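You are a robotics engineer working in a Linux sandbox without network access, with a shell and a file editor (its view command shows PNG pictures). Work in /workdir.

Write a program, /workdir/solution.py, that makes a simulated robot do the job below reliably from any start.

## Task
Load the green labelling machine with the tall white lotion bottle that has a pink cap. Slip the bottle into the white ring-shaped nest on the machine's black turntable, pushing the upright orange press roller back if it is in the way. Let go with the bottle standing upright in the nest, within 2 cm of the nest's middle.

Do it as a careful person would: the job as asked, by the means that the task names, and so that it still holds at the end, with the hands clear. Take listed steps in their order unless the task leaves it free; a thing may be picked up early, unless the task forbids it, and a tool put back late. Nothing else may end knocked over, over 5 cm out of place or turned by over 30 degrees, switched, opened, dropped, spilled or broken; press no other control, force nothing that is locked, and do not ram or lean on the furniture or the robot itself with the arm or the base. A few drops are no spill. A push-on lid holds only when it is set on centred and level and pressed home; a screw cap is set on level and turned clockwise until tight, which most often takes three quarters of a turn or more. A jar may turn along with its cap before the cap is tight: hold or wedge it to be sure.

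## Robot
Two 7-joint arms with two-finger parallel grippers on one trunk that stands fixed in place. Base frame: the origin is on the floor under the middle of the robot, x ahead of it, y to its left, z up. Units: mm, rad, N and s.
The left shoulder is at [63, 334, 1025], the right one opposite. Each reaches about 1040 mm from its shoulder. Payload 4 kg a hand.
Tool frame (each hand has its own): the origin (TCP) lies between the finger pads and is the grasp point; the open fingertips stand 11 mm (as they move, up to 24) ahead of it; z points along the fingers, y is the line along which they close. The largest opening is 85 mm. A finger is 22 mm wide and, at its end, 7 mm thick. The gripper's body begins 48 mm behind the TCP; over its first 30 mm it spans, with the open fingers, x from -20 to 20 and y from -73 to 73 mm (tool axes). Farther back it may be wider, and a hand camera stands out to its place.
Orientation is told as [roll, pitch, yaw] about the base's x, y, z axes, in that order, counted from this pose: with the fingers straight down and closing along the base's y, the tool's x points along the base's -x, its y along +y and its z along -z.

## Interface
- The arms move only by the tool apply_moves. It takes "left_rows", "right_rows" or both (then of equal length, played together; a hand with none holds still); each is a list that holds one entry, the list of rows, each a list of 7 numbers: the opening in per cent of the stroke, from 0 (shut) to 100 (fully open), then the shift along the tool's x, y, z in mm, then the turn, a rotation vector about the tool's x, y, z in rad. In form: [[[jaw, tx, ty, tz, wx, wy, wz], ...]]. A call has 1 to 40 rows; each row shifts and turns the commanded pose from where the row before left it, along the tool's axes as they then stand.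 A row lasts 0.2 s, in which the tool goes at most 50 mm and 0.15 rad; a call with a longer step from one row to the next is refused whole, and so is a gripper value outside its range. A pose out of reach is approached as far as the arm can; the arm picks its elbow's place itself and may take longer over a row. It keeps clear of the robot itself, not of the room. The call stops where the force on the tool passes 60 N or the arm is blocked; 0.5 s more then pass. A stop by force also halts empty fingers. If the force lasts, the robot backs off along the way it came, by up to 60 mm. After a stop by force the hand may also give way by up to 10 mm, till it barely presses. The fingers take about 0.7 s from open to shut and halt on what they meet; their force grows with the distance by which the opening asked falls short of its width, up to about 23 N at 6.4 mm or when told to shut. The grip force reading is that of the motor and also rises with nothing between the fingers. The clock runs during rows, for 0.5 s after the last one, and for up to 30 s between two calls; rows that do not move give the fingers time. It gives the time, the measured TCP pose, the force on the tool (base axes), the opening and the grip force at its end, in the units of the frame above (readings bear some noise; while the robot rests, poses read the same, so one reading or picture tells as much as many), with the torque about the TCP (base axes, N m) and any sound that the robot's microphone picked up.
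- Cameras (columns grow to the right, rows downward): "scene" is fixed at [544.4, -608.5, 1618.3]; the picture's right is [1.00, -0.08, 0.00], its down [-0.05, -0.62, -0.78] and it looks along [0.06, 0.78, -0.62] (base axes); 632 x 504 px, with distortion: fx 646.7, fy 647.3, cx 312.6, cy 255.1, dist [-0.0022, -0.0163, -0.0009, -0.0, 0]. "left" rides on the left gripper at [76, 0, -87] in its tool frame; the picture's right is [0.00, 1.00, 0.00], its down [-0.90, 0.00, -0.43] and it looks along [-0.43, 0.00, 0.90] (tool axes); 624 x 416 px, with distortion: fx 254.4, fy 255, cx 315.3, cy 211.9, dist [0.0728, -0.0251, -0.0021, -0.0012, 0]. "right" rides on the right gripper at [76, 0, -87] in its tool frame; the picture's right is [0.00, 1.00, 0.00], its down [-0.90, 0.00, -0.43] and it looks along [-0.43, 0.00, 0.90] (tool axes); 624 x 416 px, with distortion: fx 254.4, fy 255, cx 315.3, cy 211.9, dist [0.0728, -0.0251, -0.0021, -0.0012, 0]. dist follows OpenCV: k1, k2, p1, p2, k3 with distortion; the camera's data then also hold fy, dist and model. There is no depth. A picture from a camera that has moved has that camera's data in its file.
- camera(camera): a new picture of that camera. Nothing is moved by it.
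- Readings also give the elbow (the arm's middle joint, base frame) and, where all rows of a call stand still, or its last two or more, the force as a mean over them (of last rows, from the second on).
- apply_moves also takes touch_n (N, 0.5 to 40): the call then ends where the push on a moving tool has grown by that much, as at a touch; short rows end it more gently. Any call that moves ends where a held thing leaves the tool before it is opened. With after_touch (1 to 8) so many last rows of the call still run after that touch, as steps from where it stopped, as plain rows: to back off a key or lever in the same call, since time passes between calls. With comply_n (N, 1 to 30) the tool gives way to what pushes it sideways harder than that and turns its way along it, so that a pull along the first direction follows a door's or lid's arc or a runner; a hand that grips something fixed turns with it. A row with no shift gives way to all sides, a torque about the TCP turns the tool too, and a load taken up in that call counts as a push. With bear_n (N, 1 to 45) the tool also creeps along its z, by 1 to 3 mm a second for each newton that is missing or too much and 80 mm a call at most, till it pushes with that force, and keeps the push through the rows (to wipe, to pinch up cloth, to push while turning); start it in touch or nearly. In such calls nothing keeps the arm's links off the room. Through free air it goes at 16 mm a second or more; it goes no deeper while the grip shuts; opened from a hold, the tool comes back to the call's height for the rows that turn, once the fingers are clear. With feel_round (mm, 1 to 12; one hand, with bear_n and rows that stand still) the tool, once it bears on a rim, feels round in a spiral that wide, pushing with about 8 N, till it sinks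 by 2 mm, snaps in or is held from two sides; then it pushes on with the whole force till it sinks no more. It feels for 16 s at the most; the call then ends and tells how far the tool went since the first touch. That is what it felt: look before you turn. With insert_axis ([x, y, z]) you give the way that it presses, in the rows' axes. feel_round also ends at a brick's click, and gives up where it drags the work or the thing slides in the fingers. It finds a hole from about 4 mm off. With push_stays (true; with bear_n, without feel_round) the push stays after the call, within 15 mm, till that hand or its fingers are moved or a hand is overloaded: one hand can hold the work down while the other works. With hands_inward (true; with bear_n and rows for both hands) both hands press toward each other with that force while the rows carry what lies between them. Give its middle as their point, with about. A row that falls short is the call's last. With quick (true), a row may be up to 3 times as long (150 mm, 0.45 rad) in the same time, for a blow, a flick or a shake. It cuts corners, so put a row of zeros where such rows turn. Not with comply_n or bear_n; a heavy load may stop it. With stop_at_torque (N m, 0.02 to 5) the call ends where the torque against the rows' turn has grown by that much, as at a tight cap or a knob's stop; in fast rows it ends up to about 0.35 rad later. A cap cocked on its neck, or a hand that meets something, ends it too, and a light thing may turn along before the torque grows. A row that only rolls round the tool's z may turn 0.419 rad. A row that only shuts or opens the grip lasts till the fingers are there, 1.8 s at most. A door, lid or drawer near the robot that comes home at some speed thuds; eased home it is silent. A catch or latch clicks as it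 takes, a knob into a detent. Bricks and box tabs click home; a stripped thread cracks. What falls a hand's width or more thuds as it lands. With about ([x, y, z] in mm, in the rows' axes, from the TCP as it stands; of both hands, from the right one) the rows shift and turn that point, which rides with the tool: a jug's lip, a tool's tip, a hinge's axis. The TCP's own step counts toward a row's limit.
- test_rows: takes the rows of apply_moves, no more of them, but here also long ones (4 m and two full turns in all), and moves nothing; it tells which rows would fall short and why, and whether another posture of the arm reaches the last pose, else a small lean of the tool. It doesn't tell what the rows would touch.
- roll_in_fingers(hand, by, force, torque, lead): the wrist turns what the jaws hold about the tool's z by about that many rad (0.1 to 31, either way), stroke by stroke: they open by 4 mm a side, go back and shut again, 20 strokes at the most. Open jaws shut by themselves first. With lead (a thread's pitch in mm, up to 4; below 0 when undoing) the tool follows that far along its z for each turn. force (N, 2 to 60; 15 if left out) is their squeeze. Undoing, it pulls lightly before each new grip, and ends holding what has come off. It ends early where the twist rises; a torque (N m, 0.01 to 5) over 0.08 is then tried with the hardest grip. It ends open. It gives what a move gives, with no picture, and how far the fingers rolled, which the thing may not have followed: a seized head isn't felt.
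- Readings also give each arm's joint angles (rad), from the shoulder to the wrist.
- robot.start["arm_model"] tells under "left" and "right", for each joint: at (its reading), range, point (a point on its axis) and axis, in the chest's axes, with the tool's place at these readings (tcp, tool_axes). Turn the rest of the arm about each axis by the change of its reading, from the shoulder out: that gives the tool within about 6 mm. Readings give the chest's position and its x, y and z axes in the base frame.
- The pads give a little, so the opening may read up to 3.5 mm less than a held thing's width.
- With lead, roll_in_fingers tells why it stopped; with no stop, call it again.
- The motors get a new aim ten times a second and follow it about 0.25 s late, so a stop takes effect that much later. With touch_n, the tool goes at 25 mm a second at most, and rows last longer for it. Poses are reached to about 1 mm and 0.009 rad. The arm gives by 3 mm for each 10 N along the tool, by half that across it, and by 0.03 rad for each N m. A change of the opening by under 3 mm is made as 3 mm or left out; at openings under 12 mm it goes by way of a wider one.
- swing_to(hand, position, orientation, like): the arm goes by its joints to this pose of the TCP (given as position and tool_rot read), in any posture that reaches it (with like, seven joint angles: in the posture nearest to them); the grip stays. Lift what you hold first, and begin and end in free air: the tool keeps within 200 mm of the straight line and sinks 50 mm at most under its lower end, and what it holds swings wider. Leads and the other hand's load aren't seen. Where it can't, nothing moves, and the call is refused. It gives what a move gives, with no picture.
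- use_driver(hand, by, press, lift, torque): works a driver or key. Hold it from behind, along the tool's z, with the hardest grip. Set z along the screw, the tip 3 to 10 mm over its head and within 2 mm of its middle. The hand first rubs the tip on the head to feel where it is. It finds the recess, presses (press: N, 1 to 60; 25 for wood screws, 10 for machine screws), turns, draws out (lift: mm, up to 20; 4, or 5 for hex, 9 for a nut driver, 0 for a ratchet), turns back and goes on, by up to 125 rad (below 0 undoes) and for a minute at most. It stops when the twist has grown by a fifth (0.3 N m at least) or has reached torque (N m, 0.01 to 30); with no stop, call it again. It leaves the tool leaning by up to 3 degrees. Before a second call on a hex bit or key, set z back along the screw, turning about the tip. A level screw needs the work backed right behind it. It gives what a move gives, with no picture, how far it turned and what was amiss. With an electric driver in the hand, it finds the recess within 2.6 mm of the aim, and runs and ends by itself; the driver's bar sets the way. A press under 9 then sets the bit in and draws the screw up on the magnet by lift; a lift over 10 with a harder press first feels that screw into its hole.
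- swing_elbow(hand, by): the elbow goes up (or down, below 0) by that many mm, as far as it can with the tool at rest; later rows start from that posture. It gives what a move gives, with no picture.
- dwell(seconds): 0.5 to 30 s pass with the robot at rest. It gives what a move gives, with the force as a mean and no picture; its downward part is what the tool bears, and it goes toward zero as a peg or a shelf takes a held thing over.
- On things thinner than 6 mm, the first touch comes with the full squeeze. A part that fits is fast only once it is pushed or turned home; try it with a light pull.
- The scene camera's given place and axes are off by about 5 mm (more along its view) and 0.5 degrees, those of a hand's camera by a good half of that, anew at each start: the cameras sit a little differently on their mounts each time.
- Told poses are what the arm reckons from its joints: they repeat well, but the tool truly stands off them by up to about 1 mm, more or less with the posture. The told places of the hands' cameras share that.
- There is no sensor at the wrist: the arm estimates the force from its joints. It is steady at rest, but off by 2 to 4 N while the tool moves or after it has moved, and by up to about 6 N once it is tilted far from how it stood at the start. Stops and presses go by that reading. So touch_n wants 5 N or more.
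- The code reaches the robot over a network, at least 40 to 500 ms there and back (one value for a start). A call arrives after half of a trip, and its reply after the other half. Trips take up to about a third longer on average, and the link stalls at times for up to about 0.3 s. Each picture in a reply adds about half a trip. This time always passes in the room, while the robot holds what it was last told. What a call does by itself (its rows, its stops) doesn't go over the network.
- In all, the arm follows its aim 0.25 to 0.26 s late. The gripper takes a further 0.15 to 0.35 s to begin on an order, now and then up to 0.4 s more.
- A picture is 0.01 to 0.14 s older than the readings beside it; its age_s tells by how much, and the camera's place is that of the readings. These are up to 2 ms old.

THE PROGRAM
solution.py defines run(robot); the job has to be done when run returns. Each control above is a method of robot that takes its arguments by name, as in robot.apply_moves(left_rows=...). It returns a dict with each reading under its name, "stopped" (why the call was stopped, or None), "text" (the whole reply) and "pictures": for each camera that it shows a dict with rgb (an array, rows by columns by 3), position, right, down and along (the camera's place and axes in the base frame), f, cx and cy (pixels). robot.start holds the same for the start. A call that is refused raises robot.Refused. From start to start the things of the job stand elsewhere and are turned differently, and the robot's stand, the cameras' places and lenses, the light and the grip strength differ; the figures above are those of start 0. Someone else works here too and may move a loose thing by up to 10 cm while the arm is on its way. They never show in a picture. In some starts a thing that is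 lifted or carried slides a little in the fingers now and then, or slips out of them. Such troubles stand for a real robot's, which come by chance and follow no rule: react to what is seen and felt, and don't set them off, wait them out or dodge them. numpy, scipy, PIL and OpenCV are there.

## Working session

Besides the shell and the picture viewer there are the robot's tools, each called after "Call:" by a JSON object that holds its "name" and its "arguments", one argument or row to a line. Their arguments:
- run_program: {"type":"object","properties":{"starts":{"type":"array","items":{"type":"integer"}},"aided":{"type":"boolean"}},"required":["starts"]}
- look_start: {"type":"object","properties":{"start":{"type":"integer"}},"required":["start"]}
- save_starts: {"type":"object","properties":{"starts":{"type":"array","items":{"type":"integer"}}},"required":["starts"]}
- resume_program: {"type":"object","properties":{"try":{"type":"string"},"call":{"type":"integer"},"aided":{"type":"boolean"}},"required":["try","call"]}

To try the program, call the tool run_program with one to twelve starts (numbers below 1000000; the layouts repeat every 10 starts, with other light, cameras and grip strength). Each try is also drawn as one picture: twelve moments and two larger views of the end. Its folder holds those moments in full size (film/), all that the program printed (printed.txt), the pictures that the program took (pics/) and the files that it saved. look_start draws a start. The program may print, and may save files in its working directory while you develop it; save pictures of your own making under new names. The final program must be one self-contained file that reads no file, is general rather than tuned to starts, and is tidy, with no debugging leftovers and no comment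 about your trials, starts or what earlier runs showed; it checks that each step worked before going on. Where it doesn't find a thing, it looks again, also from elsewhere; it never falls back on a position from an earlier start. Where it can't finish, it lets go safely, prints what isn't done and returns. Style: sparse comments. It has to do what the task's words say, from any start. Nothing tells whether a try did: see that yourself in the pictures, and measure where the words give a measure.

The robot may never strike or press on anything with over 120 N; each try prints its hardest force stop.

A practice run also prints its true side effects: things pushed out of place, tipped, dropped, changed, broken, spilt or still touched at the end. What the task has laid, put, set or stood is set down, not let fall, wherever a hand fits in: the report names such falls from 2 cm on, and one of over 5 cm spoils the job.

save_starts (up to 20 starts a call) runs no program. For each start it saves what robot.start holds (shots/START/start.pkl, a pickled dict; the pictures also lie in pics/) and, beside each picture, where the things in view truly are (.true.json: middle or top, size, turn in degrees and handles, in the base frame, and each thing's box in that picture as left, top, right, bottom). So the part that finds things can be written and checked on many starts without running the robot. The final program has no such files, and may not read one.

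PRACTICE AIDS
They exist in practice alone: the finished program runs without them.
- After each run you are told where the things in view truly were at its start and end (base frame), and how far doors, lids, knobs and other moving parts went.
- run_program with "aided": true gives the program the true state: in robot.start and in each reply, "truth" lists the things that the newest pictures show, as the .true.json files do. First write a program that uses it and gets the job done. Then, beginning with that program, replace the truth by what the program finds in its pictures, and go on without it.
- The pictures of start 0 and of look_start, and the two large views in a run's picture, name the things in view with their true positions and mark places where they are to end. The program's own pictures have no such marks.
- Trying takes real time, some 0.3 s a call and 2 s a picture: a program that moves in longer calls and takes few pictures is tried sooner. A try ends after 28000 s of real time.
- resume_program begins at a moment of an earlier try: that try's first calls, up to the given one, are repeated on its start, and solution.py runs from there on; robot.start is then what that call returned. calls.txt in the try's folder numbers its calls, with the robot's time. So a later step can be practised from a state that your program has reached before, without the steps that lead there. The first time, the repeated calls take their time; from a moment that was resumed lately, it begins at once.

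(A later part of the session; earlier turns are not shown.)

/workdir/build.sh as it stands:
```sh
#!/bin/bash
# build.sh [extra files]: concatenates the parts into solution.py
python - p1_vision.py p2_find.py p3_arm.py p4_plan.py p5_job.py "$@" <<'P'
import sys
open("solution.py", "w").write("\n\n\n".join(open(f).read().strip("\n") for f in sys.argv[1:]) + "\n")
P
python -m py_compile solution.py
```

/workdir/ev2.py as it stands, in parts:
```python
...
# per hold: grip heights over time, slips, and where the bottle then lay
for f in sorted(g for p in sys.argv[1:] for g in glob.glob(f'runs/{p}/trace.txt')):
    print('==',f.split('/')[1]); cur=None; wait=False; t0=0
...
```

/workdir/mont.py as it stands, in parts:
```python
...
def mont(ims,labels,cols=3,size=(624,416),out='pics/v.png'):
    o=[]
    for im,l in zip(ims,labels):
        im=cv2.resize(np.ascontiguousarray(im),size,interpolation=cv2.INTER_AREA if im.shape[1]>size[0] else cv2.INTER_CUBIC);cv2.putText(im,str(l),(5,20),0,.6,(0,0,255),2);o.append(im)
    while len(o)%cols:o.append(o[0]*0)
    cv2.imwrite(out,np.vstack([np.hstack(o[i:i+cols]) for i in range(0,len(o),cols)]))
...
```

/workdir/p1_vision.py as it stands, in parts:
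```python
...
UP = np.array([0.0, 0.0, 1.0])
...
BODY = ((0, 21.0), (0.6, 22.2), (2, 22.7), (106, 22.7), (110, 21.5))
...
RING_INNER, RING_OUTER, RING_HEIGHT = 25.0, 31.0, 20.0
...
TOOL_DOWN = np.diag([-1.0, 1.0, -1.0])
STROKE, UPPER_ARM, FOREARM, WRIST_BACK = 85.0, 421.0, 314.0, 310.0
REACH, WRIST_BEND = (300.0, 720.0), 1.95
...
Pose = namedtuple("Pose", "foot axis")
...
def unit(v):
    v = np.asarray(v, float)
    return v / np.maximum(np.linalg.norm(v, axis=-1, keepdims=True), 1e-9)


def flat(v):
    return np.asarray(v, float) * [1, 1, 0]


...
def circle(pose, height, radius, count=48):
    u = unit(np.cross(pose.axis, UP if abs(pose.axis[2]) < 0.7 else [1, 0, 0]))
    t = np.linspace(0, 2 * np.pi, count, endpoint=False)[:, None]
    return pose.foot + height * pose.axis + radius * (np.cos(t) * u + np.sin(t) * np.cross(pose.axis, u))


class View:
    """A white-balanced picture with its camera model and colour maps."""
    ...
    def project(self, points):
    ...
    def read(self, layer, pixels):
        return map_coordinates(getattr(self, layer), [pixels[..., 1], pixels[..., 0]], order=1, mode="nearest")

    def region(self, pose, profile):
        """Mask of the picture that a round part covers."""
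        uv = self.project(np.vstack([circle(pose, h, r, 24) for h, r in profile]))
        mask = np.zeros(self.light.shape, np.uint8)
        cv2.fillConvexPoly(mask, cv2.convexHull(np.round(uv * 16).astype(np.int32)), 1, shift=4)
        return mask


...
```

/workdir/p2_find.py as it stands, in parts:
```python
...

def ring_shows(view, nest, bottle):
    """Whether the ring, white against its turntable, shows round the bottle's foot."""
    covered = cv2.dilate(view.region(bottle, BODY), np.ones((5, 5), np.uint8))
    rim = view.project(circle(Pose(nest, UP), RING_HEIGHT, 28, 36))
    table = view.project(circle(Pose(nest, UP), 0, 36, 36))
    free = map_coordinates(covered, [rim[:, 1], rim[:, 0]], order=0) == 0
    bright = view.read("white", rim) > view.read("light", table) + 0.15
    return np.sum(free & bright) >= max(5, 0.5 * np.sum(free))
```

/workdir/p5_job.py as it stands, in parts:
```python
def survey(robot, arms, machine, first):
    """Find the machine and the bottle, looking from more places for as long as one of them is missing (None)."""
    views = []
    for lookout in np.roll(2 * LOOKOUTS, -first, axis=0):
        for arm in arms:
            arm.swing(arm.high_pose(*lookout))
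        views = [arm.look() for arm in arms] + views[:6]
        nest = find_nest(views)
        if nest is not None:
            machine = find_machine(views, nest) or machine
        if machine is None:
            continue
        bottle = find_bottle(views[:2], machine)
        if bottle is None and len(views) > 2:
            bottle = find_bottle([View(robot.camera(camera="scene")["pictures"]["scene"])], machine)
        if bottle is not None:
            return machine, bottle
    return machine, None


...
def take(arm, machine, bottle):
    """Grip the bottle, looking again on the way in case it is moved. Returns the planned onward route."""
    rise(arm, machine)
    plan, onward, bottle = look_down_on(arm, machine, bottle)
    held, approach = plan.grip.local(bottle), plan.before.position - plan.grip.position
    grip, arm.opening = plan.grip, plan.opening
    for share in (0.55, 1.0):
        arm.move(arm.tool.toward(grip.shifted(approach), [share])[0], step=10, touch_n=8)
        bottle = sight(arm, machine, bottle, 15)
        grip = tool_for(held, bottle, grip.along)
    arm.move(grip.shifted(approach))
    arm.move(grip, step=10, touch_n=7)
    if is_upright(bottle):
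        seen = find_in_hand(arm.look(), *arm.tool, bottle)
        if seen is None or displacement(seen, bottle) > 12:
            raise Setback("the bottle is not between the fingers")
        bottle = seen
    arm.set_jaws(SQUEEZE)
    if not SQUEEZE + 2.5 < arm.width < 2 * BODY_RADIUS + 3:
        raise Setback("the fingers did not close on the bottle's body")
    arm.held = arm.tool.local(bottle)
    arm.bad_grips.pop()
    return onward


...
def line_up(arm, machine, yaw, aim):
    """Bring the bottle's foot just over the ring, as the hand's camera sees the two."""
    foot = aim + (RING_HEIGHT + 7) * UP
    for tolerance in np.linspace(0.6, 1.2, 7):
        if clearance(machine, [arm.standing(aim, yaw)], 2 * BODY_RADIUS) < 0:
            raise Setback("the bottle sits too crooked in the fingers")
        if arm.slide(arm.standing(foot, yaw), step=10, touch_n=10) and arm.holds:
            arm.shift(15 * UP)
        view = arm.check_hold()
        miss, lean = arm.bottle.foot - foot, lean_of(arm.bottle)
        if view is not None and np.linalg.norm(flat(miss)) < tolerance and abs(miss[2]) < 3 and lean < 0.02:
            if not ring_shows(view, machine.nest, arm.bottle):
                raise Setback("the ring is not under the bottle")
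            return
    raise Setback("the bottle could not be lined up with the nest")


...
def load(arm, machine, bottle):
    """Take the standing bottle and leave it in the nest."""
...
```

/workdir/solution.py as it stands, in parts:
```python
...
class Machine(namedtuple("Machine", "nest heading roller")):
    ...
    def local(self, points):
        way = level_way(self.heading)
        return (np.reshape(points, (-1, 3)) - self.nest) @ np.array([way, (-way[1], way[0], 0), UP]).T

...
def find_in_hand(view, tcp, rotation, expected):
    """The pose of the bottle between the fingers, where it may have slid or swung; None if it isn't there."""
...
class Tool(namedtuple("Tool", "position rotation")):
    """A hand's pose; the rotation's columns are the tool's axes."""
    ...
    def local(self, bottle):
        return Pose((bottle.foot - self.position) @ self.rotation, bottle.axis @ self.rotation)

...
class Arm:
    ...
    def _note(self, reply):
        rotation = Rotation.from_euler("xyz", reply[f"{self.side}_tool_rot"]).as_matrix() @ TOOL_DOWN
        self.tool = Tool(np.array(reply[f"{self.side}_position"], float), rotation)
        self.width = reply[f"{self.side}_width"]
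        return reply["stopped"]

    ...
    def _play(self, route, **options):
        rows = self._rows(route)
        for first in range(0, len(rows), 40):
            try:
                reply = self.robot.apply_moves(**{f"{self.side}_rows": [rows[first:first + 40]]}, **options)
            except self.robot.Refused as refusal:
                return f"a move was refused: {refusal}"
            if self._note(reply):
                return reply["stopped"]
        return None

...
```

Call:
{"name": "run_program", "arguments": {
  "starts": [110,111,112,113,114,115,116,117,118,119]
}}

```text
start 110: the program ran to its end; ended at 100 s after 55 calls; force stops 0; side effects: none; picture: runs/019_start110/film.png
truly, at the start (base frame, mm): lotion bottle middle [944.0, 210.0, 960.0], turned 65.0 degrees; bottle labeller turntable nest top [809.0, -125.0, 982.0], turned -90.0 degrees
truly, at the end (base frame, mm): lotion bottle middle [810.0, -125.0, 1052.0], turned 74.0 degrees; bottle labeller turntable nest top [809.0, -125.0, 982.0], turned -90.0 degrees; bottle labeller press roller middle [856.0, -125.0, 1049.0], slid to -0.0 (shut 0.0, open 26.0); bottle labeller turntable middle [809.0, -125.0, 982.0], turned to 0.0 degrees (shut 0.0, open 360.0); bottle labeller crank middle [809.0, -294.0, 981.0], turned to 0.0 degrees (shut 0.0, open 360.0); bottle labeller middle [859.0, -80.0, 997.0], turned -90.0 degrees; fitted label roll middle [899.0, 30.0, 1000.0], turned -90.0 degrees; blister sealer temp dial middle [782.0, -500.0, 956.0], turned to 0.0 degrees (shut 0.0, open 70.0); blister sealer power switch middle [790.0, -565.0, 952.0], turned to -0.0 degrees (shut 0.0, open 24.0)
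truly, parts that move: checkweigher power switch turns from 0 (shut) to 24 (open) degrees: -0 at the start, -0 to -0 on the way, -0 at the end; bottle labeller crank turns from 0 (shut) to 360 (open) degrees: -0 at the start, -0 to -0 on the way, 0 at the end; bottle labeller press roller slides from 0 (shut) to 26 (open) mm: -0 at the start, -0 to -0 on the way, -0 at the end; bottle labeller turntable turns from 0 (shut) to 360 (open) degrees: -0 at the start, -0 to -0 on the way, 0 at the end; blister sealer temp dial turns from 0 (shut) to 70 (open) degrees: 0 at the start, 0 to 0 on the way, 0 at the end; blister sealer power switch turns from 0 (shut) to 24 (open) degrees: -0 at the start, -0 to -0 on the way, -0 at the end; narrow labelling cabinet drawer slides from 0 (shut) to 360 (open) mm: 0 at the start, 0 to 0 on the way, 0 at the end; checkweigher tare key slides from 0 (shut) to 3 (open) mm: -0 at the start, -0 to -0 on the way, -0 at the end
Done: the bottle stands in the nest.

start 111: the program ran to its end; ended at 148 s after 74 calls; force stops 0; side effects: none; picture: runs/019_start111/film.png
truly, at the start (base frame, mm): lotion bottle middle [703.0, 135.0, 960.0], turned -66.0 degrees; bottle labeller turntable nest top [759.0, -225.0, 982.0], turned -90.0 degrees; cream pot middle [609.0, 580.0, 921.0], turned -90.0 degrees
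truly, at the end (base frame, mm): lotion bottle middle [759.0, -225.0, 1052.0], turned 8.0 degrees; bottle labeller turntable nest top [759.0, -225.0, 982.0], turned -90.0 degrees; bottle labeller press roller middle [806.0, -225.0, 1049.0], slid to -0.0 (shut 0.0, open 26.0); bottle labeller turntable middle [759.0, -225.0, 982.0], turned to 0.0 degrees (shut 0.0, open 360.0); bottle labeller middle [809.0, -180.0, 997.0], turned -90.0 degrees; bottle labeller crank middle [759.0, -394.0, 981.0], turned to 0.0 degrees (shut 0.0, open 360.0); fitted label roll middle [849.0, -70.0, 1000.0], turned -90.0 degrees; blister sealer temp dial middle [732.0, -600.0, 956.0], turned to 0.0 degrees (shut 0.0, open 70.0); blister sealer power switch middle [740.0, -665.0, 952.0], turned to -0.0 degrees (shut 0.0, open 24.0)
truly, parts that move: checkweigher power switch turns from 0 (shut) to 24 (open) degrees: -0 at the start, -0 to -0 on the way, -0 at the end; checkweigher tare key slides from 0 (shut) to 3 (open) mm: -0 at the start, -0 to -0 on the way, -0 at the end; bottle labeller press roller slides from 0 (shut) to 26 (open) mm: -0 at the start, -0 to -0 on the way, -0 at the end; bottle labeller turntable turns from 0 (shut) to 360 (open) degrees: -0 at the start, -0 to -0 on the way, 0 at the end; bottle labeller crank turns from 0 (shut) to 360 (open) degrees: -0 at the start, -0 to -0 on the way, 0 at the end; blister sealer temp dial turns from 0 (shut) to 70 (open) degrees: 0 at the start, 0 to 0 on the way, 0 at the end; blister sealer power switch turns from 0 (shut) to 24 (open) degrees: -0 at the start, -0 to -0 on the way, -0 at the end; narrow labelling cabinet drawer slides from 0 (shut) to 360 (open) mm: 0 at the start, 0 to 0 on the way, 0 at the end
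Setback: stopped in row 5 (left hand): the held thing left the tool; the commanded pose is now the measured one.
Done: the bottle stands in the nest.

start 112: the program ran to its end; ended at 136 s after 99 calls; force stops 0; side effects: none; picture: runs/019_start112/film.png
truly, at the start (base frame, mm): lotion bottle middle [844.0, 218.0, 960.0], turned -164.0 degrees; bottle labeller turntable nest top [809.0, -125.0, 982.0], turned -90.0 degrees
truly, at the end (base frame, mm): lotion bottle middle [809.0, -125.0, 1052.0], turned -167.0 degrees; bottle labeller turntable nest top [809.0, -125.0, 982.0], turned -90.0 degrees; bottle labeller press roller middle [856.0, -125.0, 1049.0], slid to -0.0 (shut 0.0, open 26.0); bottle labeller turntable middle [809.0, -125.0, 982.0], turned to -0.0 degrees (shut 0.0, open 360.0); bottle labeller crank middle [809.0, -294.0, 981.0], turned to -0.0 degrees (shut 0.0, open 360.0); bottle labeller middle [859.0, -80.0, 997.0], turned -90.0 degrees; fitted label roll middle [899.0, 30.0, 1000.0], turned -90.0 degrees; checkweigher power switch middle [797.0, 380.0, 932.0], turned to -0.0 degrees (shut 0.0, open 24.0); checkweigher tare key middle [797.0, 425.0, 932.0], slid to -0.0 (shut 0.0, open 3.0); blister sealer temp dial middle [782.0, -500.0, 956.0], turned to 0.0 degrees (shut 0.0, open 70.0)
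truly, parts that move: checkweigher power switch turns from 0 (shut) to 24 (open) degrees: -0 at the start, -0 to -0 on the way, -0 at the end; bottle labeller crank turns from 0 (shut) to 360 (open) degrees: -0 at the start, -0 to -0 on the way, -0 at the end; bottle labeller press roller slides from 0 (shut) to 26 (open) mm: -0 at the start, -0 to -0 on the way, -0 at the end; bottle labeller turntable turns from 0 (shut) to 360 (open) degrees: -0 at the start, -0 to -0 on the way, -0 at the end; blister sealer temp dial turns from 0 (shut) to 70 (open) degrees: 0 at the start, 0 to 0 on the way, 0 at the end; blister sealer power switch turns from 0 (shut) to 24 (open) degrees: -0 at the start, -0 to -0 on the way, -0 at the end; narrow labelling cabinet drawer slides from 0 (shut) to 360 (open) mm: 0 at the start, 0 to 0 on the way, 0 at the end; checkweigher tare key slides from 0 (shut) to 3 (open) mm: -0 at the start, -0 to -0 on the way, -0 at the end
Setback: the ring is not under the bottle.
Done: the bottle stands in the nest.

start 113: the program ran to its end; ended at 74 s after 50 calls; force stops 0; side effects: none; picture: runs/019_start113/film.png
truly, at the start (base frame, mm): lotion bottle middle [666.0, 180.0, 960.0], turned -30.0 degrees; bottle labeller turntable nest top [859.0, -125.0, 982.0], turned -90.0 degrees
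truly, at the end (base frame, mm): lotion bottle middle [857.0, -126.0, 1052.0], turned -75.0 degrees; bottle labeller turntable nest top [859.0, -125.0, 982.0], turned -90.0 degrees; bottle labeller press roller middle [906.0, -125.0, 1049.0], slid to -0.0 (shut 0.0, open 26.0); bottle labeller turntable middle [859.0, -125.0, 982.0], turned to 0.0 degrees (shut 0.0, open 360.0); bottle labeller crank middle [859.0, -294.0, 981.0], turned to 0.0 degrees (shut 0.0, open 360.0); bottle labeller middle [909.0, -80.0, 997.0], turned -90.0 degrees; fitted label roll middle [949.0, 30.0, 1000.0], turned -90.0 degrees; checkweigher power switch middle [846.0, 380.0, 932.0], turned to -0.0 degrees (shut 0.0, open 24.0); checkweigher tare key middle [847.0, 425.0, 932.0], slid to -0.0 (shut 0.0, open 3.0); blister sealer temp dial middle [832.0, -500.0, 956.0], turned to 0.0 degrees (shut 0.0, open 70.0)
truly, parts that move: bottle labeller crank turns from 0 (shut) to 360 (open) degrees: -0 at the start, -0 to -0 on the way, 0 at the end; bottle labeller turntable turns from 0 (shut) to 360 (open) degrees: -0 at the start, -0 to -0 on the way, 0 at the end; bottle labeller press roller slides from 0 (shut) to 26 (open) mm: -0 at the start, -0 to -0 on the way, -0 at the end; checkweigher power switch turns from 0 (shut) to 24 (open) degrees: -0 at the start, -0 to -0 on the way, -0 at the end; checkweigher tare key slides from 0 (shut) to 3 (open) mm: -0 at the start, -0 to -0 on the way, -0 at the end; blister sealer temp dial turns from 0 (shut) to 70 (open) degrees: 0 at the start, 0 to 0 on the way, 0 at the end; narrow labelling cabinet drawer slides from 0 (shut) to 360 (open) mm: 0 at the start, 0 to 0 on the way, 0 at the end; wide labelling cabinet right drawer slides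 from 0 (shut) to 360 (open) mm: 0 at the start, 0 to 0 on the way, 0 at the end
Done: the bottle stands in the nest.

start 114: the program ran to its end; ended at 96 s after 52 calls; force stops 0; side effects: none; picture: runs/019_start114/film.png
truly, at the start (base frame, mm): lotion bottle middle [724.0, 156.0, 960.0], turned 44.0 degrees; bottle labeller turntable nest top [809.0, -175.0, 982.0], turned -90.0 degrees; cream pot middle [659.0, 630.0, 921.0], turned -90.0 degrees
truly, at the end (base frame, mm): lotion bottle middle [809.0, -175.0, 1052.0], turned 46.0 degrees; bottle labeller turntable nest top [809.0, -175.0, 982.0], turned -90.0 degrees; bottle labeller press roller middle [856.0, -175.0, 1049.0], slid to -0.0 (shut 0.0, open 26.0); bottle labeller turntable middle [809.0, -175.0, 982.0], turned to -0.0 degrees (shut 0.0, open 360.0); bottle labeller middle [859.0, -130.0, 997.0], turned -90.0 degrees; bottle labeller crank middle [809.0, -344.0, 981.0], turned to -0.0 degrees (shut 0.0, open 360.0); fitted label roll middle [899.0, -20.0, 1000.0], turned -90.0 degrees; blister sealer temp dial middle [782.0, -550.0, 956.0], turned to 0.0 degrees (shut 0.0, open 70.0); blister sealer power switch middle [790.0, -615.0, 952.0], turned to -0.0 degrees (shut 0.0, open 24.0)
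truly, parts that move: checkweigher power switch turns from 0 (shut) to 24 (open) degrees: -0 at the start, -0 to -0 on the way, -0 at the end; checkweigher tare key slides from 0 (shut) to 3 (open) mm: -0 at the start, -0 to -0 on the way, -0 at the end; bottle labeller press roller slides from 0 (shut) to 26 (open) mm: -0 at the start, -0 to -0 on the way, -0 at the end; bottle labeller turntable turns from 0 (shut) to 360 (open) degrees: -0 at the start, -0 to -0 on the way, -0 at the end; bottle labeller crank turns from 0 (shut) to 360 (open) degrees: -0 at the start, -0 to -0 on the way, -0 at the end; blister sealer temp dial turns from 0 (shut) to 70 (open) degrees: 0 at the start, 0 to 0 on the way, 0 at the end; blister sealer power switch turns from 0 (shut) to 24 (open) degrees: -0 at the start, -0 to -0 on the way, -0 at the end; narrow labelling cabinet drawer slides from 0 (shut) to 360 (open) mm: 0 at the start, 0 to 0 on the way, 0 at the end
Done: the bottle stands in the nest.

start 115: the program ran to its end; ended at 75 s after 48 calls; force stops 0; side effects: none; picture: runs/019_start115/film.png
truly, at the start (base frame, mm): lotion bottle middle [640.0, 1.0, 960.0], turned -48.0 degrees; bottle labeller turntable nest top [809.0, -125.0, 982.0], turned -90.0 degrees
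truly, at the end (base frame, mm): lotion bottle middle [809.0, -125.0, 1052.0], turned -78.0 degrees; bottle labeller turntable nest top [809.0, -125.0, 982.0], turned -90.0 degrees; bottle labeller press roller middle [856.0, -125.0, 1049.0], slid to -0.0 (shut 0.0, open 26.0); bottle labeller turntable middle [809.0, -125.0, 982.0], turned to 0.0 degrees (shut 0.0, open 360.0); bottle labeller crank middle [809.0, -294.0, 981.0], turned to 0.0 degrees (shut 0.0, open 360.0); bottle labeller middle [859.0, -80.0, 997.0], turned -90.0 degrees; fitted label roll middle [899.0, 30.0, 1000.0], turned -90.0 degrees; checkweigher power switch middle [797.0, 380.0, 932.0], turned to -0.0 degrees (shut 0.0, open 24.0); checkweigher tare key middle [797.0, 425.0, 932.0], slid to -0.0 (shut 0.0, open 3.0); blister sealer temp dial middle [782.0, -500.0, 956.0], turned to 0.0 degrees (shut 0.0, open 70.0)
truly, parts that move: checkweigher power switch turns from 0 (shut) to 24 (open) degrees: -0 at the start, -0 to -0 on the way, -0 at the end; bottle labeller crank turns from 0 (shut) to 360 (open) degrees: -0 at the start, -0 to -0 on the way, 0 at the end; bottle labeller press roller slides from 0 (shut) to 26 (open) mm: -0 at the start, -0 to -0 on the way, -0 at the end; bottle labeller turntable turns from 0 (shut) to 360 (open) degrees: -0 at the start, -0 to -0 on the way, 0 at the end; checkweigher tare key slides from 0 (shut) to 3 (open) mm: -0 at the start, -0 to -0 on the way, -0 at the end; blister sealer temp dial turns from 0 (shut) to 70 (open) degrees: 0 at the start, 0 to 0 on the way, 0 at the end; narrow labelling cabinet drawer slides from 0 (shut) to 360 (open) mm: 0 at the start, 0 to 0 on the way, 0 at the end; narrow labelling cabinet key turns from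 0 (shut) to 90 (open) degrees: -0 at the start, -0 to -0 on the way, -0 at the end
Done: the bottle stands in the nest.

start 116: the program ran to its end; ended at 87 s after 50 calls; force stops 0; side effects: none; picture: runs/019_start116/film.png
truly, at the start (base frame, mm): lotion bottle middle [776.0, 158.0, 960.0], turned 61.0 degrees; bottle labeller turntable nest top [809.0, -225.0, 982.0], turned -90.0 degrees
truly, at the end (base frame, mm): lotion bottle middle [809.0, -225.0, 1052.0], turned 52.0 degrees; bottle labeller turntable nest top [809.0, -225.0, 982.0], turned -90.0 degrees; bottle labeller press roller middle [856.0, -225.0, 1049.0], slid to -0.0 (shut 0.0, open 26.0); bottle labeller turntable middle [809.0, -225.0, 982.0], turned to 0.0 degrees (shut 0.0, open 360.0); bottle labeller middle [859.0, -180.0, 997.0], turned -90.0 degrees; fitted label roll middle [899.0, -70.0, 1000.0], turned -90.0 degrees; bottle labeller crank middle [809.0, -394.0, 981.0], turned to 0.0 degrees (shut 0.0, open 360.0); blister sealer temp dial middle [782.0, -600.0, 956.0], turned to 0.0 degrees (shut 0.0, open 70.0)
truly, parts that move: checkweigher power switch turns from 0 (shut) to 24 (open) degrees: -0 at the start, -0 to -0 on the way, -0 at the end; checkweigher tare key slides from 0 (shut) to 3 (open) mm: -0 at the start, -0 to -0 on the way, -0 at the end; bottle labeller press roller slides from 0 (shut) to 26 (open) mm: -0 at the start, -0 to -0 on the way, -0 at the end; bottle labeller turntable turns from 0 (shut) to 360 (open) degrees: -0 at the start, -0 to -0 on the way, 0 at the end; bottle labeller crank turns from 0 (shut) to 360 (open) degrees: -0 at the start, -0 to -0 on the way, 0 at the end; blister sealer temp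 dial turns from 0 (shut) to 70 (open) degrees: 0 at the start, 0 to 0 on the way, 0 at the end; narrow labelling cabinet drawer slides from 0 (shut) to 360 (open) mm: 0 at the start, 0 to 0 on the way, 0 at the end; checkweigher platter slides from 0 (shut) to 5 (open) mm: 0.5 at the start, 0.5 to 0.5 on the way, 0.5 at the end
Done: the bottle stands in the nest.

start 117: the program ran to its end; ended at 81 s after 48 calls; force stops 0; side effects: none; picture: runs/019_start117/film.png
truly, at the start (base frame, mm): lotion bottle middle [638.0, -61.0, 960.0], turned 53.0 degrees; bottle labeller turntable nest top [809.0, -225.0, 982.0], turned -90.0 degrees
truly, at the end (base frame, mm): lotion bottle middle [809.0, -225.0, 1052.0], turned 45.0 degrees; bottle labeller turntable nest top [809.0, -225.0, 982.0], turned -90.0 degrees; bottle labeller press roller middle [856.0, -225.0, 1049.0], slid to -0.0 (shut 0.0, open 26.0); bottle labeller turntable middle [809.0, -225.0, 982.0], turned to 0.0 degrees (shut 0.0, open 360.0); bottle labeller crank middle [809.0, -394.0, 981.0], turned to 0.0 degrees (shut 0.0, open 360.0); bottle labeller middle [859.0, -180.0, 997.0], turned -90.0 degrees; fitted label roll middle [899.0, -70.0, 1000.0], turned -90.0 degrees; cream pot middle [659.0, 580.0, 921.0], turned -90.0 degrees; checkweigher tare key middle [797.0, 325.0, 932.0], slid to -0.0 (shut 0.0, open 3.0); checkweigher power switch middle [797.0, 280.0, 932.0], turned to -0.0 degrees (shut 0.0, open 24.0); cream pot middle [759.0, 580.0, 921.0], turned -90.0 degrees; blister sealer temp dial middle [782.0, -600.0, 956.0], turned to 0.0 degrees (shut 0.0, open 70.0)
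truly, parts that move: checkweigher power switch turns from 0 (shut) to 24 (open) degrees: -0 at the start, -0 to -0 on the way, -0 at the end; checkweigher tare key slides from 0 (shut) to 3 (open) mm: -0 at the start, -0 to -0 on the way, -0 at the end; bottle labeller press roller slides from 0 (shut) to 26 (open) mm: -0 at the start, -0 to -0 on the way, -0 at the end; bottle labeller turntable turns from 0 (shut) to 360 (open) degrees: -0 at the start, -0 to -0 on the way, 0 at the end; bottle labeller crank turns from 0 (shut) to 360 (open) degrees: -0 at the start, -0 to -0 on the way, 0 at the end; blister sealer temp dial turns from 0 (shut) to 70 (open) degrees: 0 at the start, 0 to 0 on the way, 0 at the end; narrow labelling cabinet drawer slides from 0 (shut) to 360 (open) mm: 0 at the start, 0 to 0 on the way, 0 at the end; narrow labelling cabinet key turns from 0 (shut) to 90 (open) degrees: -0 at the start, -0 to -0 on the way, -0 at the end
Done: the bottle stands in the nest.

start 118: the program ran to its end; ended at 85 s after 49 calls; force stops 0; side effects: none; picture: runs/019_start118/film.png
truly, at the start (base frame, mm): lotion bottle middle [815.0, 141.0, 960.0], turned 70.0 degrees; bottle labeller turntable nest top [759.0, -125.0, 982.0], turned -90.0 degrees
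truly, at the end (base frame, mm): lotion bottle middle [759.0, -125.0, 1052.0], turned 132.0 degrees; bottle labeller turntable nest top [759.0, -125.0, 982.0], turned -90.0 degrees; bottle labeller press roller middle [806.0, -125.0, 1049.0], slid to -0.0 (shut 0.0, open 26.0); bottle labeller turntable middle [759.0, -125.0, 982.0], turned to -0.0 degrees (shut 0.0, open 360.0); bottle labeller crank middle [759.0, -294.0, 981.0], turned to -0.0 degrees (shut 0.0, open 360.0); bottle labeller middle [809.0, -80.0, 997.0], turned -90.0 degrees; fitted label roll middle [849.0, 30.0, 1000.0], turned -90.0 degrees; blister sealer power switch middle [740.0, -565.0, 952.0], turned to -0.0 degrees (shut 0.0, open 24.0)
truly, parts that move: checkweigher power switch turns from 0 (shut) to 24 (open) degrees: -0 at the start, -0 to -0 on the way, -0 at the end; checkweigher tare key slides from 0 (shut) to 3 (open) mm: -0 at the start, -0 to -0 on the way, -0 at the end; bottle labeller crank turns from 0 (shut) to 360 (open) degrees: -0 at the start, -0 to -0 on the way, -0 at the end; bottle labeller press roller slides from 0 (shut) to 26 (open) mm: -0 at the start, -0 to -0 on the way, -0 at the end; bottle labeller turntable turns from 0 (shut) to 360 (open) degrees: -0 at the start, -0 to -0 on the way, -0 at the end; blister sealer temp dial turns from 0 (shut) to 70 (open) degrees: 0 at the start, 0 to 0 on the way, 0 at the end; blister sealer power switch turns from 0 (shut) to 24 (open) degrees: -0 at the start, -0 to -0 on the way, -0 at the end; narrow labelling cabinet drawer slides from 0 (shut) to 360 (open) mm: 0 at the start, 0 to 0 on the way, 0 at the end
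Done: the bottle stands in the nest.

start 119: the program ran to its end; ended at 87 s after 50 calls; force stops 0; side effects: none; picture: runs/019_start119/film.png
truly, at the start (base frame, mm): lotion bottle middle [595.0, -57.0, 960.0], turned -171.0 degrees; bottle labeller turntable nest top [809.0, -225.0, 982.0], turned -90.0 degrees
truly, at the end (base frame, mm): lotion bottle middle [809.0, -224.0, 1052.0], turned -168.0 degrees; bottle labeller turntable nest top [809.0, -225.0, 982.0], turned -90.0 degrees; bottle labeller press roller middle [856.0, -225.0, 1049.0], slid to -0.0 (shut 0.0, open 26.0); bottle labeller turntable middle [809.0, -225.0, 982.0], turned to 0.0 degrees (shut 0.0, open 360.0); bottle labeller crank middle [809.0, -394.0, 981.0], turned to 0.0 degrees (shut 0.0, open 360.0); bottle labeller middle [859.0, -180.0, 997.0], turned -90.0 degrees; fitted label roll middle [899.0, -70.0, 1000.0], turned -90.0 degrees; cream pot middle [659.0, 580.0, 921.0], turned -90.0 degrees; checkweigher tare key middle [797.0, 325.0, 932.0], slid to -0.0 (shut 0.0, open 3.0); checkweigher power switch middle [797.0, 280.0, 932.0], turned to -0.0 degrees (shut 0.0, open 24.0); cream pot middle [759.0, 580.0, 921.0], turned -90.0 degrees; blister sealer temp dial middle [782.0, -600.0, 956.0], turned to 0.0 degrees (shut 0.0, open 70.0)
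truly, parts that move: checkweigher power switch turns from 0 (shut) to 24 (open) degrees: -0 at the start, -0 to -0 on the way, -0 at the end; checkweigher tare key slides from 0 (shut) to 3 (open) mm: -0 at the start, -0 to -0 on the way, -0 at the end; bottle labeller press roller slides from 0 (shut) to 26 (open) mm: -0 at the start, -0 to -0 on the way, -0 at the end; bottle labeller turntable turns from 0 (shut) to 360 (open) degrees: -0 at the start, -0 to -0 on the way, 0 at the end; bottle labeller crank turns from 0 (shut) to 360 (open) degrees: -0 at the start, -0 to -0 on the way, 0 at the end; blister sealer temp dial turns from 0 (shut) to 70 (open) degrees: 0 at the start, 0 to 0 on the way, 0 at the end; narrow labelling cabinet drawer slides from 0 (shut) to 360 (open) mm: 0 at the start, 0 to 0 on the way, 0 at the end; narrow labelling cabinet key turns from 0 (shut) to 90 (open) degrees: -0 at the start, -0 to -0 on the way, -0 at the end
Done: the bottle stands in the nest.
```

```bash
cd /workdir && cp solution.py good_019.py && cat runs/019_start112/calls.txt | tr '\n' ';' | sed 's/apply_moves/mv/g; s/camera/cam/g'; echo; ls runs/019_start112/pics | tr '\n' ' '; cat mont.py
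```

```text
1 8.1 s swing_to;2 15.9 s swing_to;3 16.1 s cam;4 16.3 s cam;5 16.9 s test_rows;6 18.7 s mv;7 22.3 s mv;8 22.4 s cam;9 23.8 s mv;10 23.9 s cam;11 25.4 s mv;12 26.4 s mv;13 26.6 s test_rows;14 32.6 s mv;15 32.7 s cam;16 37.1 s mv;17 37.2 s cam;18 41.1 s mv;19 41.2 s cam;20 42.1 s mv;21 46.3 s mv;22 46.5 s cam;23 48.9 s mv;24 49.0 s cam;25 50.3 s mv;26 50.4 s cam;27 51.9 s mv;28 52.0 s cam;29 53.6 s mv;30 53.7 s cam;31 55.6 s mv;32 55.7 s cam;33 57.6 s mv;34 57.7 s cam;35 59.7 s mv;36 59.8 s cam;37 61.8 s mv;38 61.9 s cam;39 65.6 s mv;40 65.7 s cam;41 67.2 s mv;42 67.2 s cam;43 68.3 s mv;44 68.5 s cam;45 69.4 s mv;46 69.5 s cam;47 69.7 s cam;48 70.7 s mv;49 72.5 s mv;50 75.3 s mv;51 77.2 s mv;52 78.8 s mv;53 80.7 s mv;54 82.1 s mv;55 83.8 s mv;56 86.6 s mv;57 91.2 s swing_to;58 92.2 s swing_to;59 92.3 s cam;60 92.5 s cam;61 93.2 s test_rows;62 94.2 s mv;63 98.1 s mv;64 98.2 s cam;65 99.6 s mv;66 99.7 s cam;67 100.0 s test_rows;68 101.5 s mv;69 101.6 s cam;70 101.9 s test_rows;71 103.0 s mv;72 103.0 s cam;73 105.5 s mv;74 105.6 s cam;75 107.7 s mv;76 107.8 s cam;77 108.8 s mv;78 113.0 s mv;79 113.1 s cam;80 115.4 s mv;81 115.6 s cam;82 116.7 s mv;83 116.8 s cam;84 118.0 s mv;85 118.1 s cam;86 120.1 s mv;87 120.2 s cam;88 123.9 s mv;89 124.0 s cam;90 125.5 s mv;91 125.6 s cam;92 128.8 s mv;93 128.9 s cam;94 130.6 s mv;95 132.4 s mv;96 133.4 s mv;97 133.5 s cam;98 135.1 s mv;99 135.9 s mv;
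000_left.json 000_left.png 000_right.json 000_right.png 000_scene.json 000_scene.png 005_left.json 005_left.png 006_right.json 006_right.png 011_left.json 011_left.png 013_left.json 013_left.png 019_left.json 019_left.png 021_left.json 021_left.png 024_left.json 024_left.png 028_left.json 028_left.png 030_left.json 030_left.png 032_left.json 032_left.png 035_left.json 035_left.png 037_left.json 037_left.png 039_left.json 039_left.png 042_left.json 042_left.png 044_left.json 044_left.png 046_left.json 046_left.png 049_left.json 049_left.png 051_left.json 051_left.png 053_left.json 053_left.png 055_left.json 055_left.png 056_left.json 056_left.png 072_left.json 072_left.png 073_right.json 073_right.png 078_right.json 078_right.png 080_right.json 080_right.png 083_right.json 083_right.png 086_right.json 086_right.png 089_right.json 089_right.png 091_right.json 091_right.png 095_right.json 095_right.png 097_right.json 097_right.png 099_right.json 099_right.png 101_right.json 101_right.png 104_right.json 104_right.png 106_right.json 106_right.png 108_right.json 108_right.png 111_right.json 111_right.png 115_right.json 115_right.png import sys,pickle,cv2,numpy as np
def mont(ims,labels,cols=3,size=(624,416),out='pics/v.png'):
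    o=[]
    for im,l in zip(ims,labels):
        im=cv2.resize(np.ascontiguousarray(im),size,interpolation=cv2.INTER_AREA if im.shape[1]>size[0] else cv2.INTER_CUBIC);cv2.putText(im,str(l),(5,20),0,.6,(0,0,255),2);o.append(im)
    while len(o)%cols:o.append(o[0]*0)
    cv2.imwrite(out,np.vstack([np.hstack(o[i:i+cols]) for i in range(0,len(o),cols)]))
if __name__=='__main__':
    L=pickle.load(open(sys.argv[1]+'/log.pkl','rb'))
    idx=[int(a) for a in sys.argv[2:]] or range(len(L))
    mont([L[i]['pic']['rgb'][:,:,::-1] for i in idx],[f"{i} {L[i]['cam']} {L[i]['tag']}" for i in idx])
```

View /workdir/runs/019_start112/film.png

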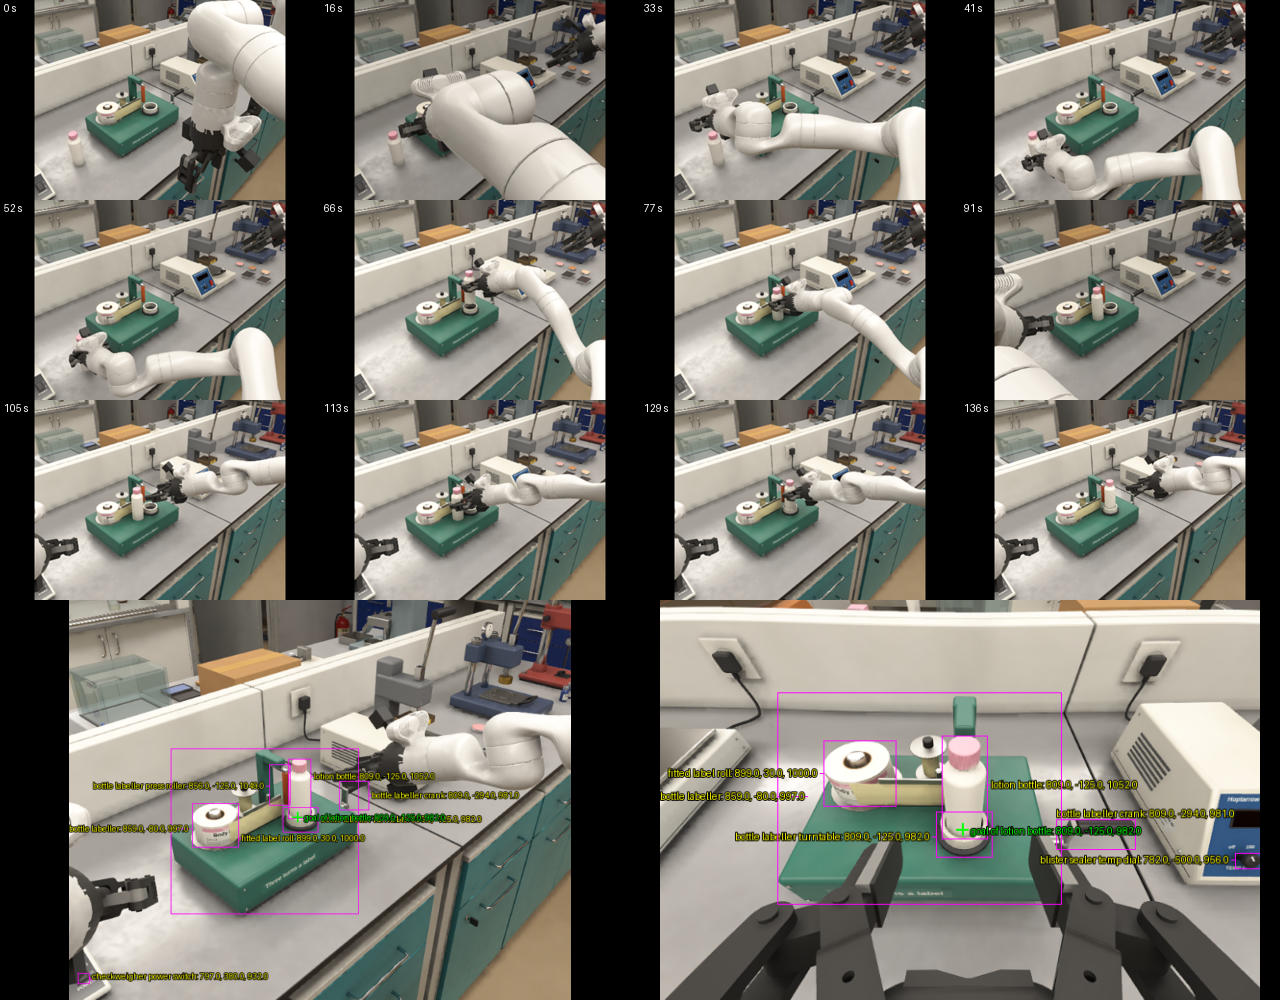

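```bash
cd /workdir && python - <<'E'
import cv2
from mont import mont
n=['049_left','051_left','053_left','055_left','108_right','111_right']
mont([cv2.imread(f'runs/019_start112/pics/{x}.png') for x in n],n,cols=2)
E
```

```text
(no output)
```

View /workdir/pics/v.png

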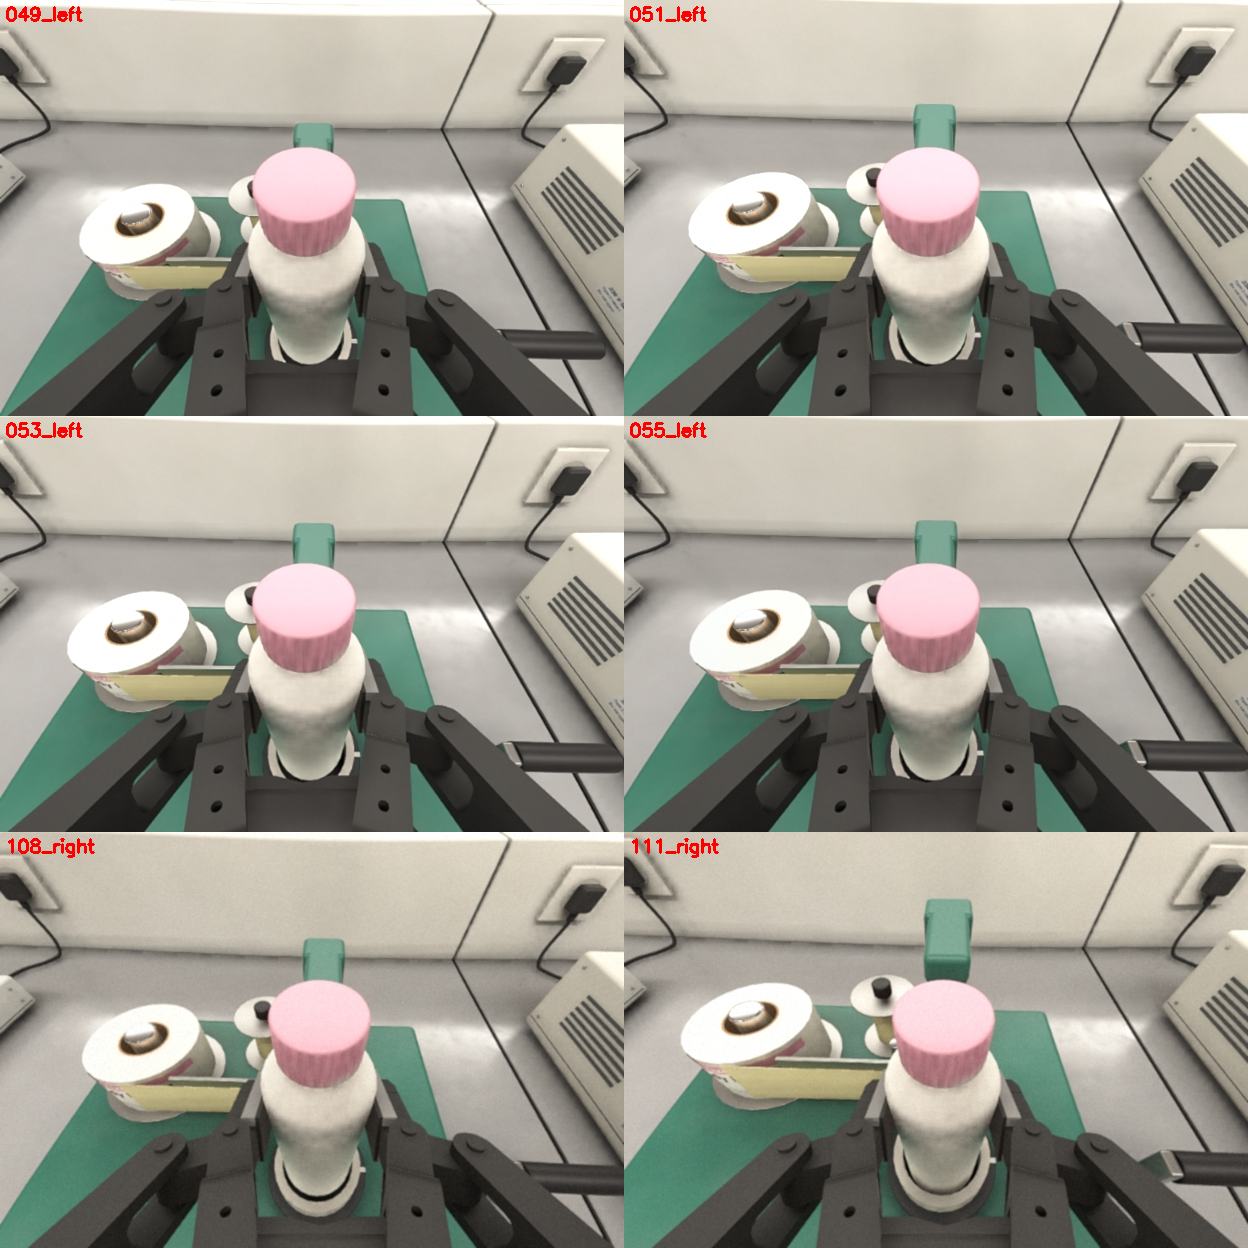

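```bash
cd /workdir && python - <<'E'
p=open('p2_find.py').read()
old=p[p.index('def ring_shows'):]
new='''def ring_shows(view, nest, bottle, tool):
    """Whether the ring, white against its turntable, shows where neither the bottle nor the palm hides it."""
    covered = cv2.dilate(view.region(bottle, BODY), np.ones((5, 5), np.uint8))
    rim = view.project(circle(Pose(nest, UP), RING_HEIGHT, 28, 72))
    table = view.project(circle(Pose(nest, UP), 0, 36, 72))
    palm = view.project(tool.position + tool.rotation @ PALM_EDGE)
    free = (map_coordinates(covered, [rim[:, 1], rim[:, 0]], order=0) == 0) & (rim[:, 1] < palm[1] - 4)
    bright = view.read("white", rim) > view.read("light", table) + 0.15
    return np.sum(free & bright) >= 0.5 * np.sum(free)
'''
p=p.replace(old,new); open('p2_find.py','w').write(p)
p=open('p1_vision.py').read()
p=p.replace('''STROKE, UPPER_ARM''','''PALM_EDGE = (20, 0, -48)
STROKE, UPPER_ARM''',1); open('p1_vision.py','w').write(p)
p=open('p5_job.py').read()
p=p.replace('ring_shows(view, machine.nest, arm.bottle)','ring_shows(view, machine.nest, arm.bottle, arm.tool)'); open('p5_job.py','w').write(p)
E
./build.sh; cat runs/019_start112/pics/055_left.json | head -c 900; echo; cat > t18.py <<'E'
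import pickle,glob,json,cv2,numpy as np,sys
from solution import *
def stats(view,nest,bottle,tool):
    covered = cv2.dilate(view.region(bottle, BODY), np.ones((5, 5), np.uint8))
    rim = view.project(circle(Pose(nest, UP), RING_HEIGHT, 28, 72))
    table = view.project(circle(Pose(nest, UP), 0, 36, 72))
    palm = view.project(tool.position + tool.rotation @ PALM_EDGE)
    free = (map_coordinates(covered, [rim[:, 1], rim[:, 0]], order=0) == 0) & (rim[:, 1] < palm[1] - 4)
    bright = view.read("white", rim) > view.read("light", table) + 0.15
    return int(np.sum(free & bright)), int(np.sum(free))
import re
for f in sorted(glob.glob('runs/01[4-8]*/log.pkl')):
    L=pickle.load(open(f,'rb')); tr=open(f.replace('log.pkl','trace.txt')).read().split('\n')
    out=[]; n=None; nest=None; b=None
    for l in tr:
        m=re.match(r'(\d+) +cam',l)
        if m: n=int(m.group(1))
        v=[np.array(x.split(),float) for x in re.findall(r'\[([-\d. e+]+)\]',l)]
        if '= find_machine' in l and v: nest=v[0]
        if '= find_in_hand' in l and v: b=Pose(v[0],unit(v[1]))
        if '= ring_shows' in l:
            e=next(x for x in L if x['n']==n); s=e['cam']
            tool=Tool(np.array(e['last'][s+'_position']),Rotation.from_euler('xyz',e['last'][s+'_tool_rot']).as_matrix()@TOOL_DOWN)
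            nn=flat(b.foot)+(b.foot[2]-27)*UP
            out.append((stats(View(e['pic']),nn,b,tool),round((tool.position-b.foot)@b.axis)))
    print(f.split('/')[1],out)
E
python t18.py
```

```text
{"position": [763.0, -126.1, 1192.4], "right": [0.0091, -1.0, 0.0001], "down": [-0.7705, -0.0071, -0.6374], "along": [0.6373, 0.0057, -0.7705], "f": 254.4, "cx": 315.3, "cy": 211.9, "fy": 255.0, "dist": [0.0728, -0.0251, -0.0021, -0.0012, 0], "model": "radial", "age_s": 0.045}
014_start21 [((18, 18), 83)]
014_start22 [((6, 6), 106)]
014_start50 [((38, 39), 108)]
014_start9 [((13, 14), 82)]
015_start21 [((4, 4), 104), ((16, 16), 90), ((18, 18), 85), ((11, 12), 106), ((10, 10), 113), ((16, 17), 83)]
015_start22 [((16, 17), 83), ((18, 18), 82), ((13, 13), 104), ((0, 0), 104), ((15, 15), 104), ((16, 16), 83)]
015_start42 [((14, 14), 106), ((18, 18), 83), ((18, 19), 84), ((17, 17), 82), ((14, 14), 112), ((19, 19), 84)]
015_start50 [((16, 16), 90), ((9, 9), 108), ((17, 18), 88), ((17, 18), 84), ((18, 19), 90), ((15, 16), 83)]
016_start0 [((17, 18), 83)]
016_start1 [((18, 18), 90)]
016_start2 [((14, 15), 105)]
016_start3 [((13, 14), 97)]
016_start4 [((16, 16), 83)]
016_start5 [((11, 12), 97)]
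017_start61 []
017_start62 [((15, 16), 89)]
017_start63 [((15, 15), 86)]
017_start67 [((17, 18), 83)]
018_start61 [((19, 19), 90)]
018_start63 [((17, 17), 81)]
018_start64 [((18, 19), 83)]
018_start68 [((13, 13), 83)]
018_start70 [((16, 17), 82)]
018_start75 [((12, 13), 82)]
```

```bash
cd /workdir && cat > t19.py <<'E'
import json,cv2,numpy as np
from solution import *
j=json.load(open('runs/019_start112/pics/055_left.json')); j['rgb']=cv2.imread('runs/019_start112/pics/055_left.png')[:,:,::-1]
v=View(j); C=np.array([[0,1,0],unit([-.9,0,-.43]),unit([-.43,0,.9])]); R=v.axes.T@C
tool=Tool(v.origin-R@[76,0,-87],R); nest=np.array([809.,-125,982])
b=find_in_hand(v,*tool,Pose(nest+27*UP,UP)); print(b,tool.local(b),(tool.position-b.foot)@b.axis)
n=flat(b.foot)+(b.foot[2]-27)*UP
for d in ([0,0,0],[12,0,0],[-12,0,0],[0,12,0],[0,-12,0],[0,40,0],[-60,0,0]): print(d,ring_shows(v,n+d,b,tool))
E
python t19.py
```

```text
Pose(foot=array([ 816.3050807 , -121.74688614, 1002.87709786]), axis=array([ 1.06569417e-04, -4.56108274e-03,  9.99989593e-01])) Pose(foot=array([-73.52351929,  -3.88982807,  41.0894144 ]), axis=array([ 0.90731565,  0.00467835, -0.4204241 ])) 84.00221777546312
[0, 0, 0] True
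[12, 0, 0] True
[-12, 0, 0] True
[0, 12, 0] False
[0, -12, 0] False
[0, 40, 0] False
[-60, 0, 0] True
```

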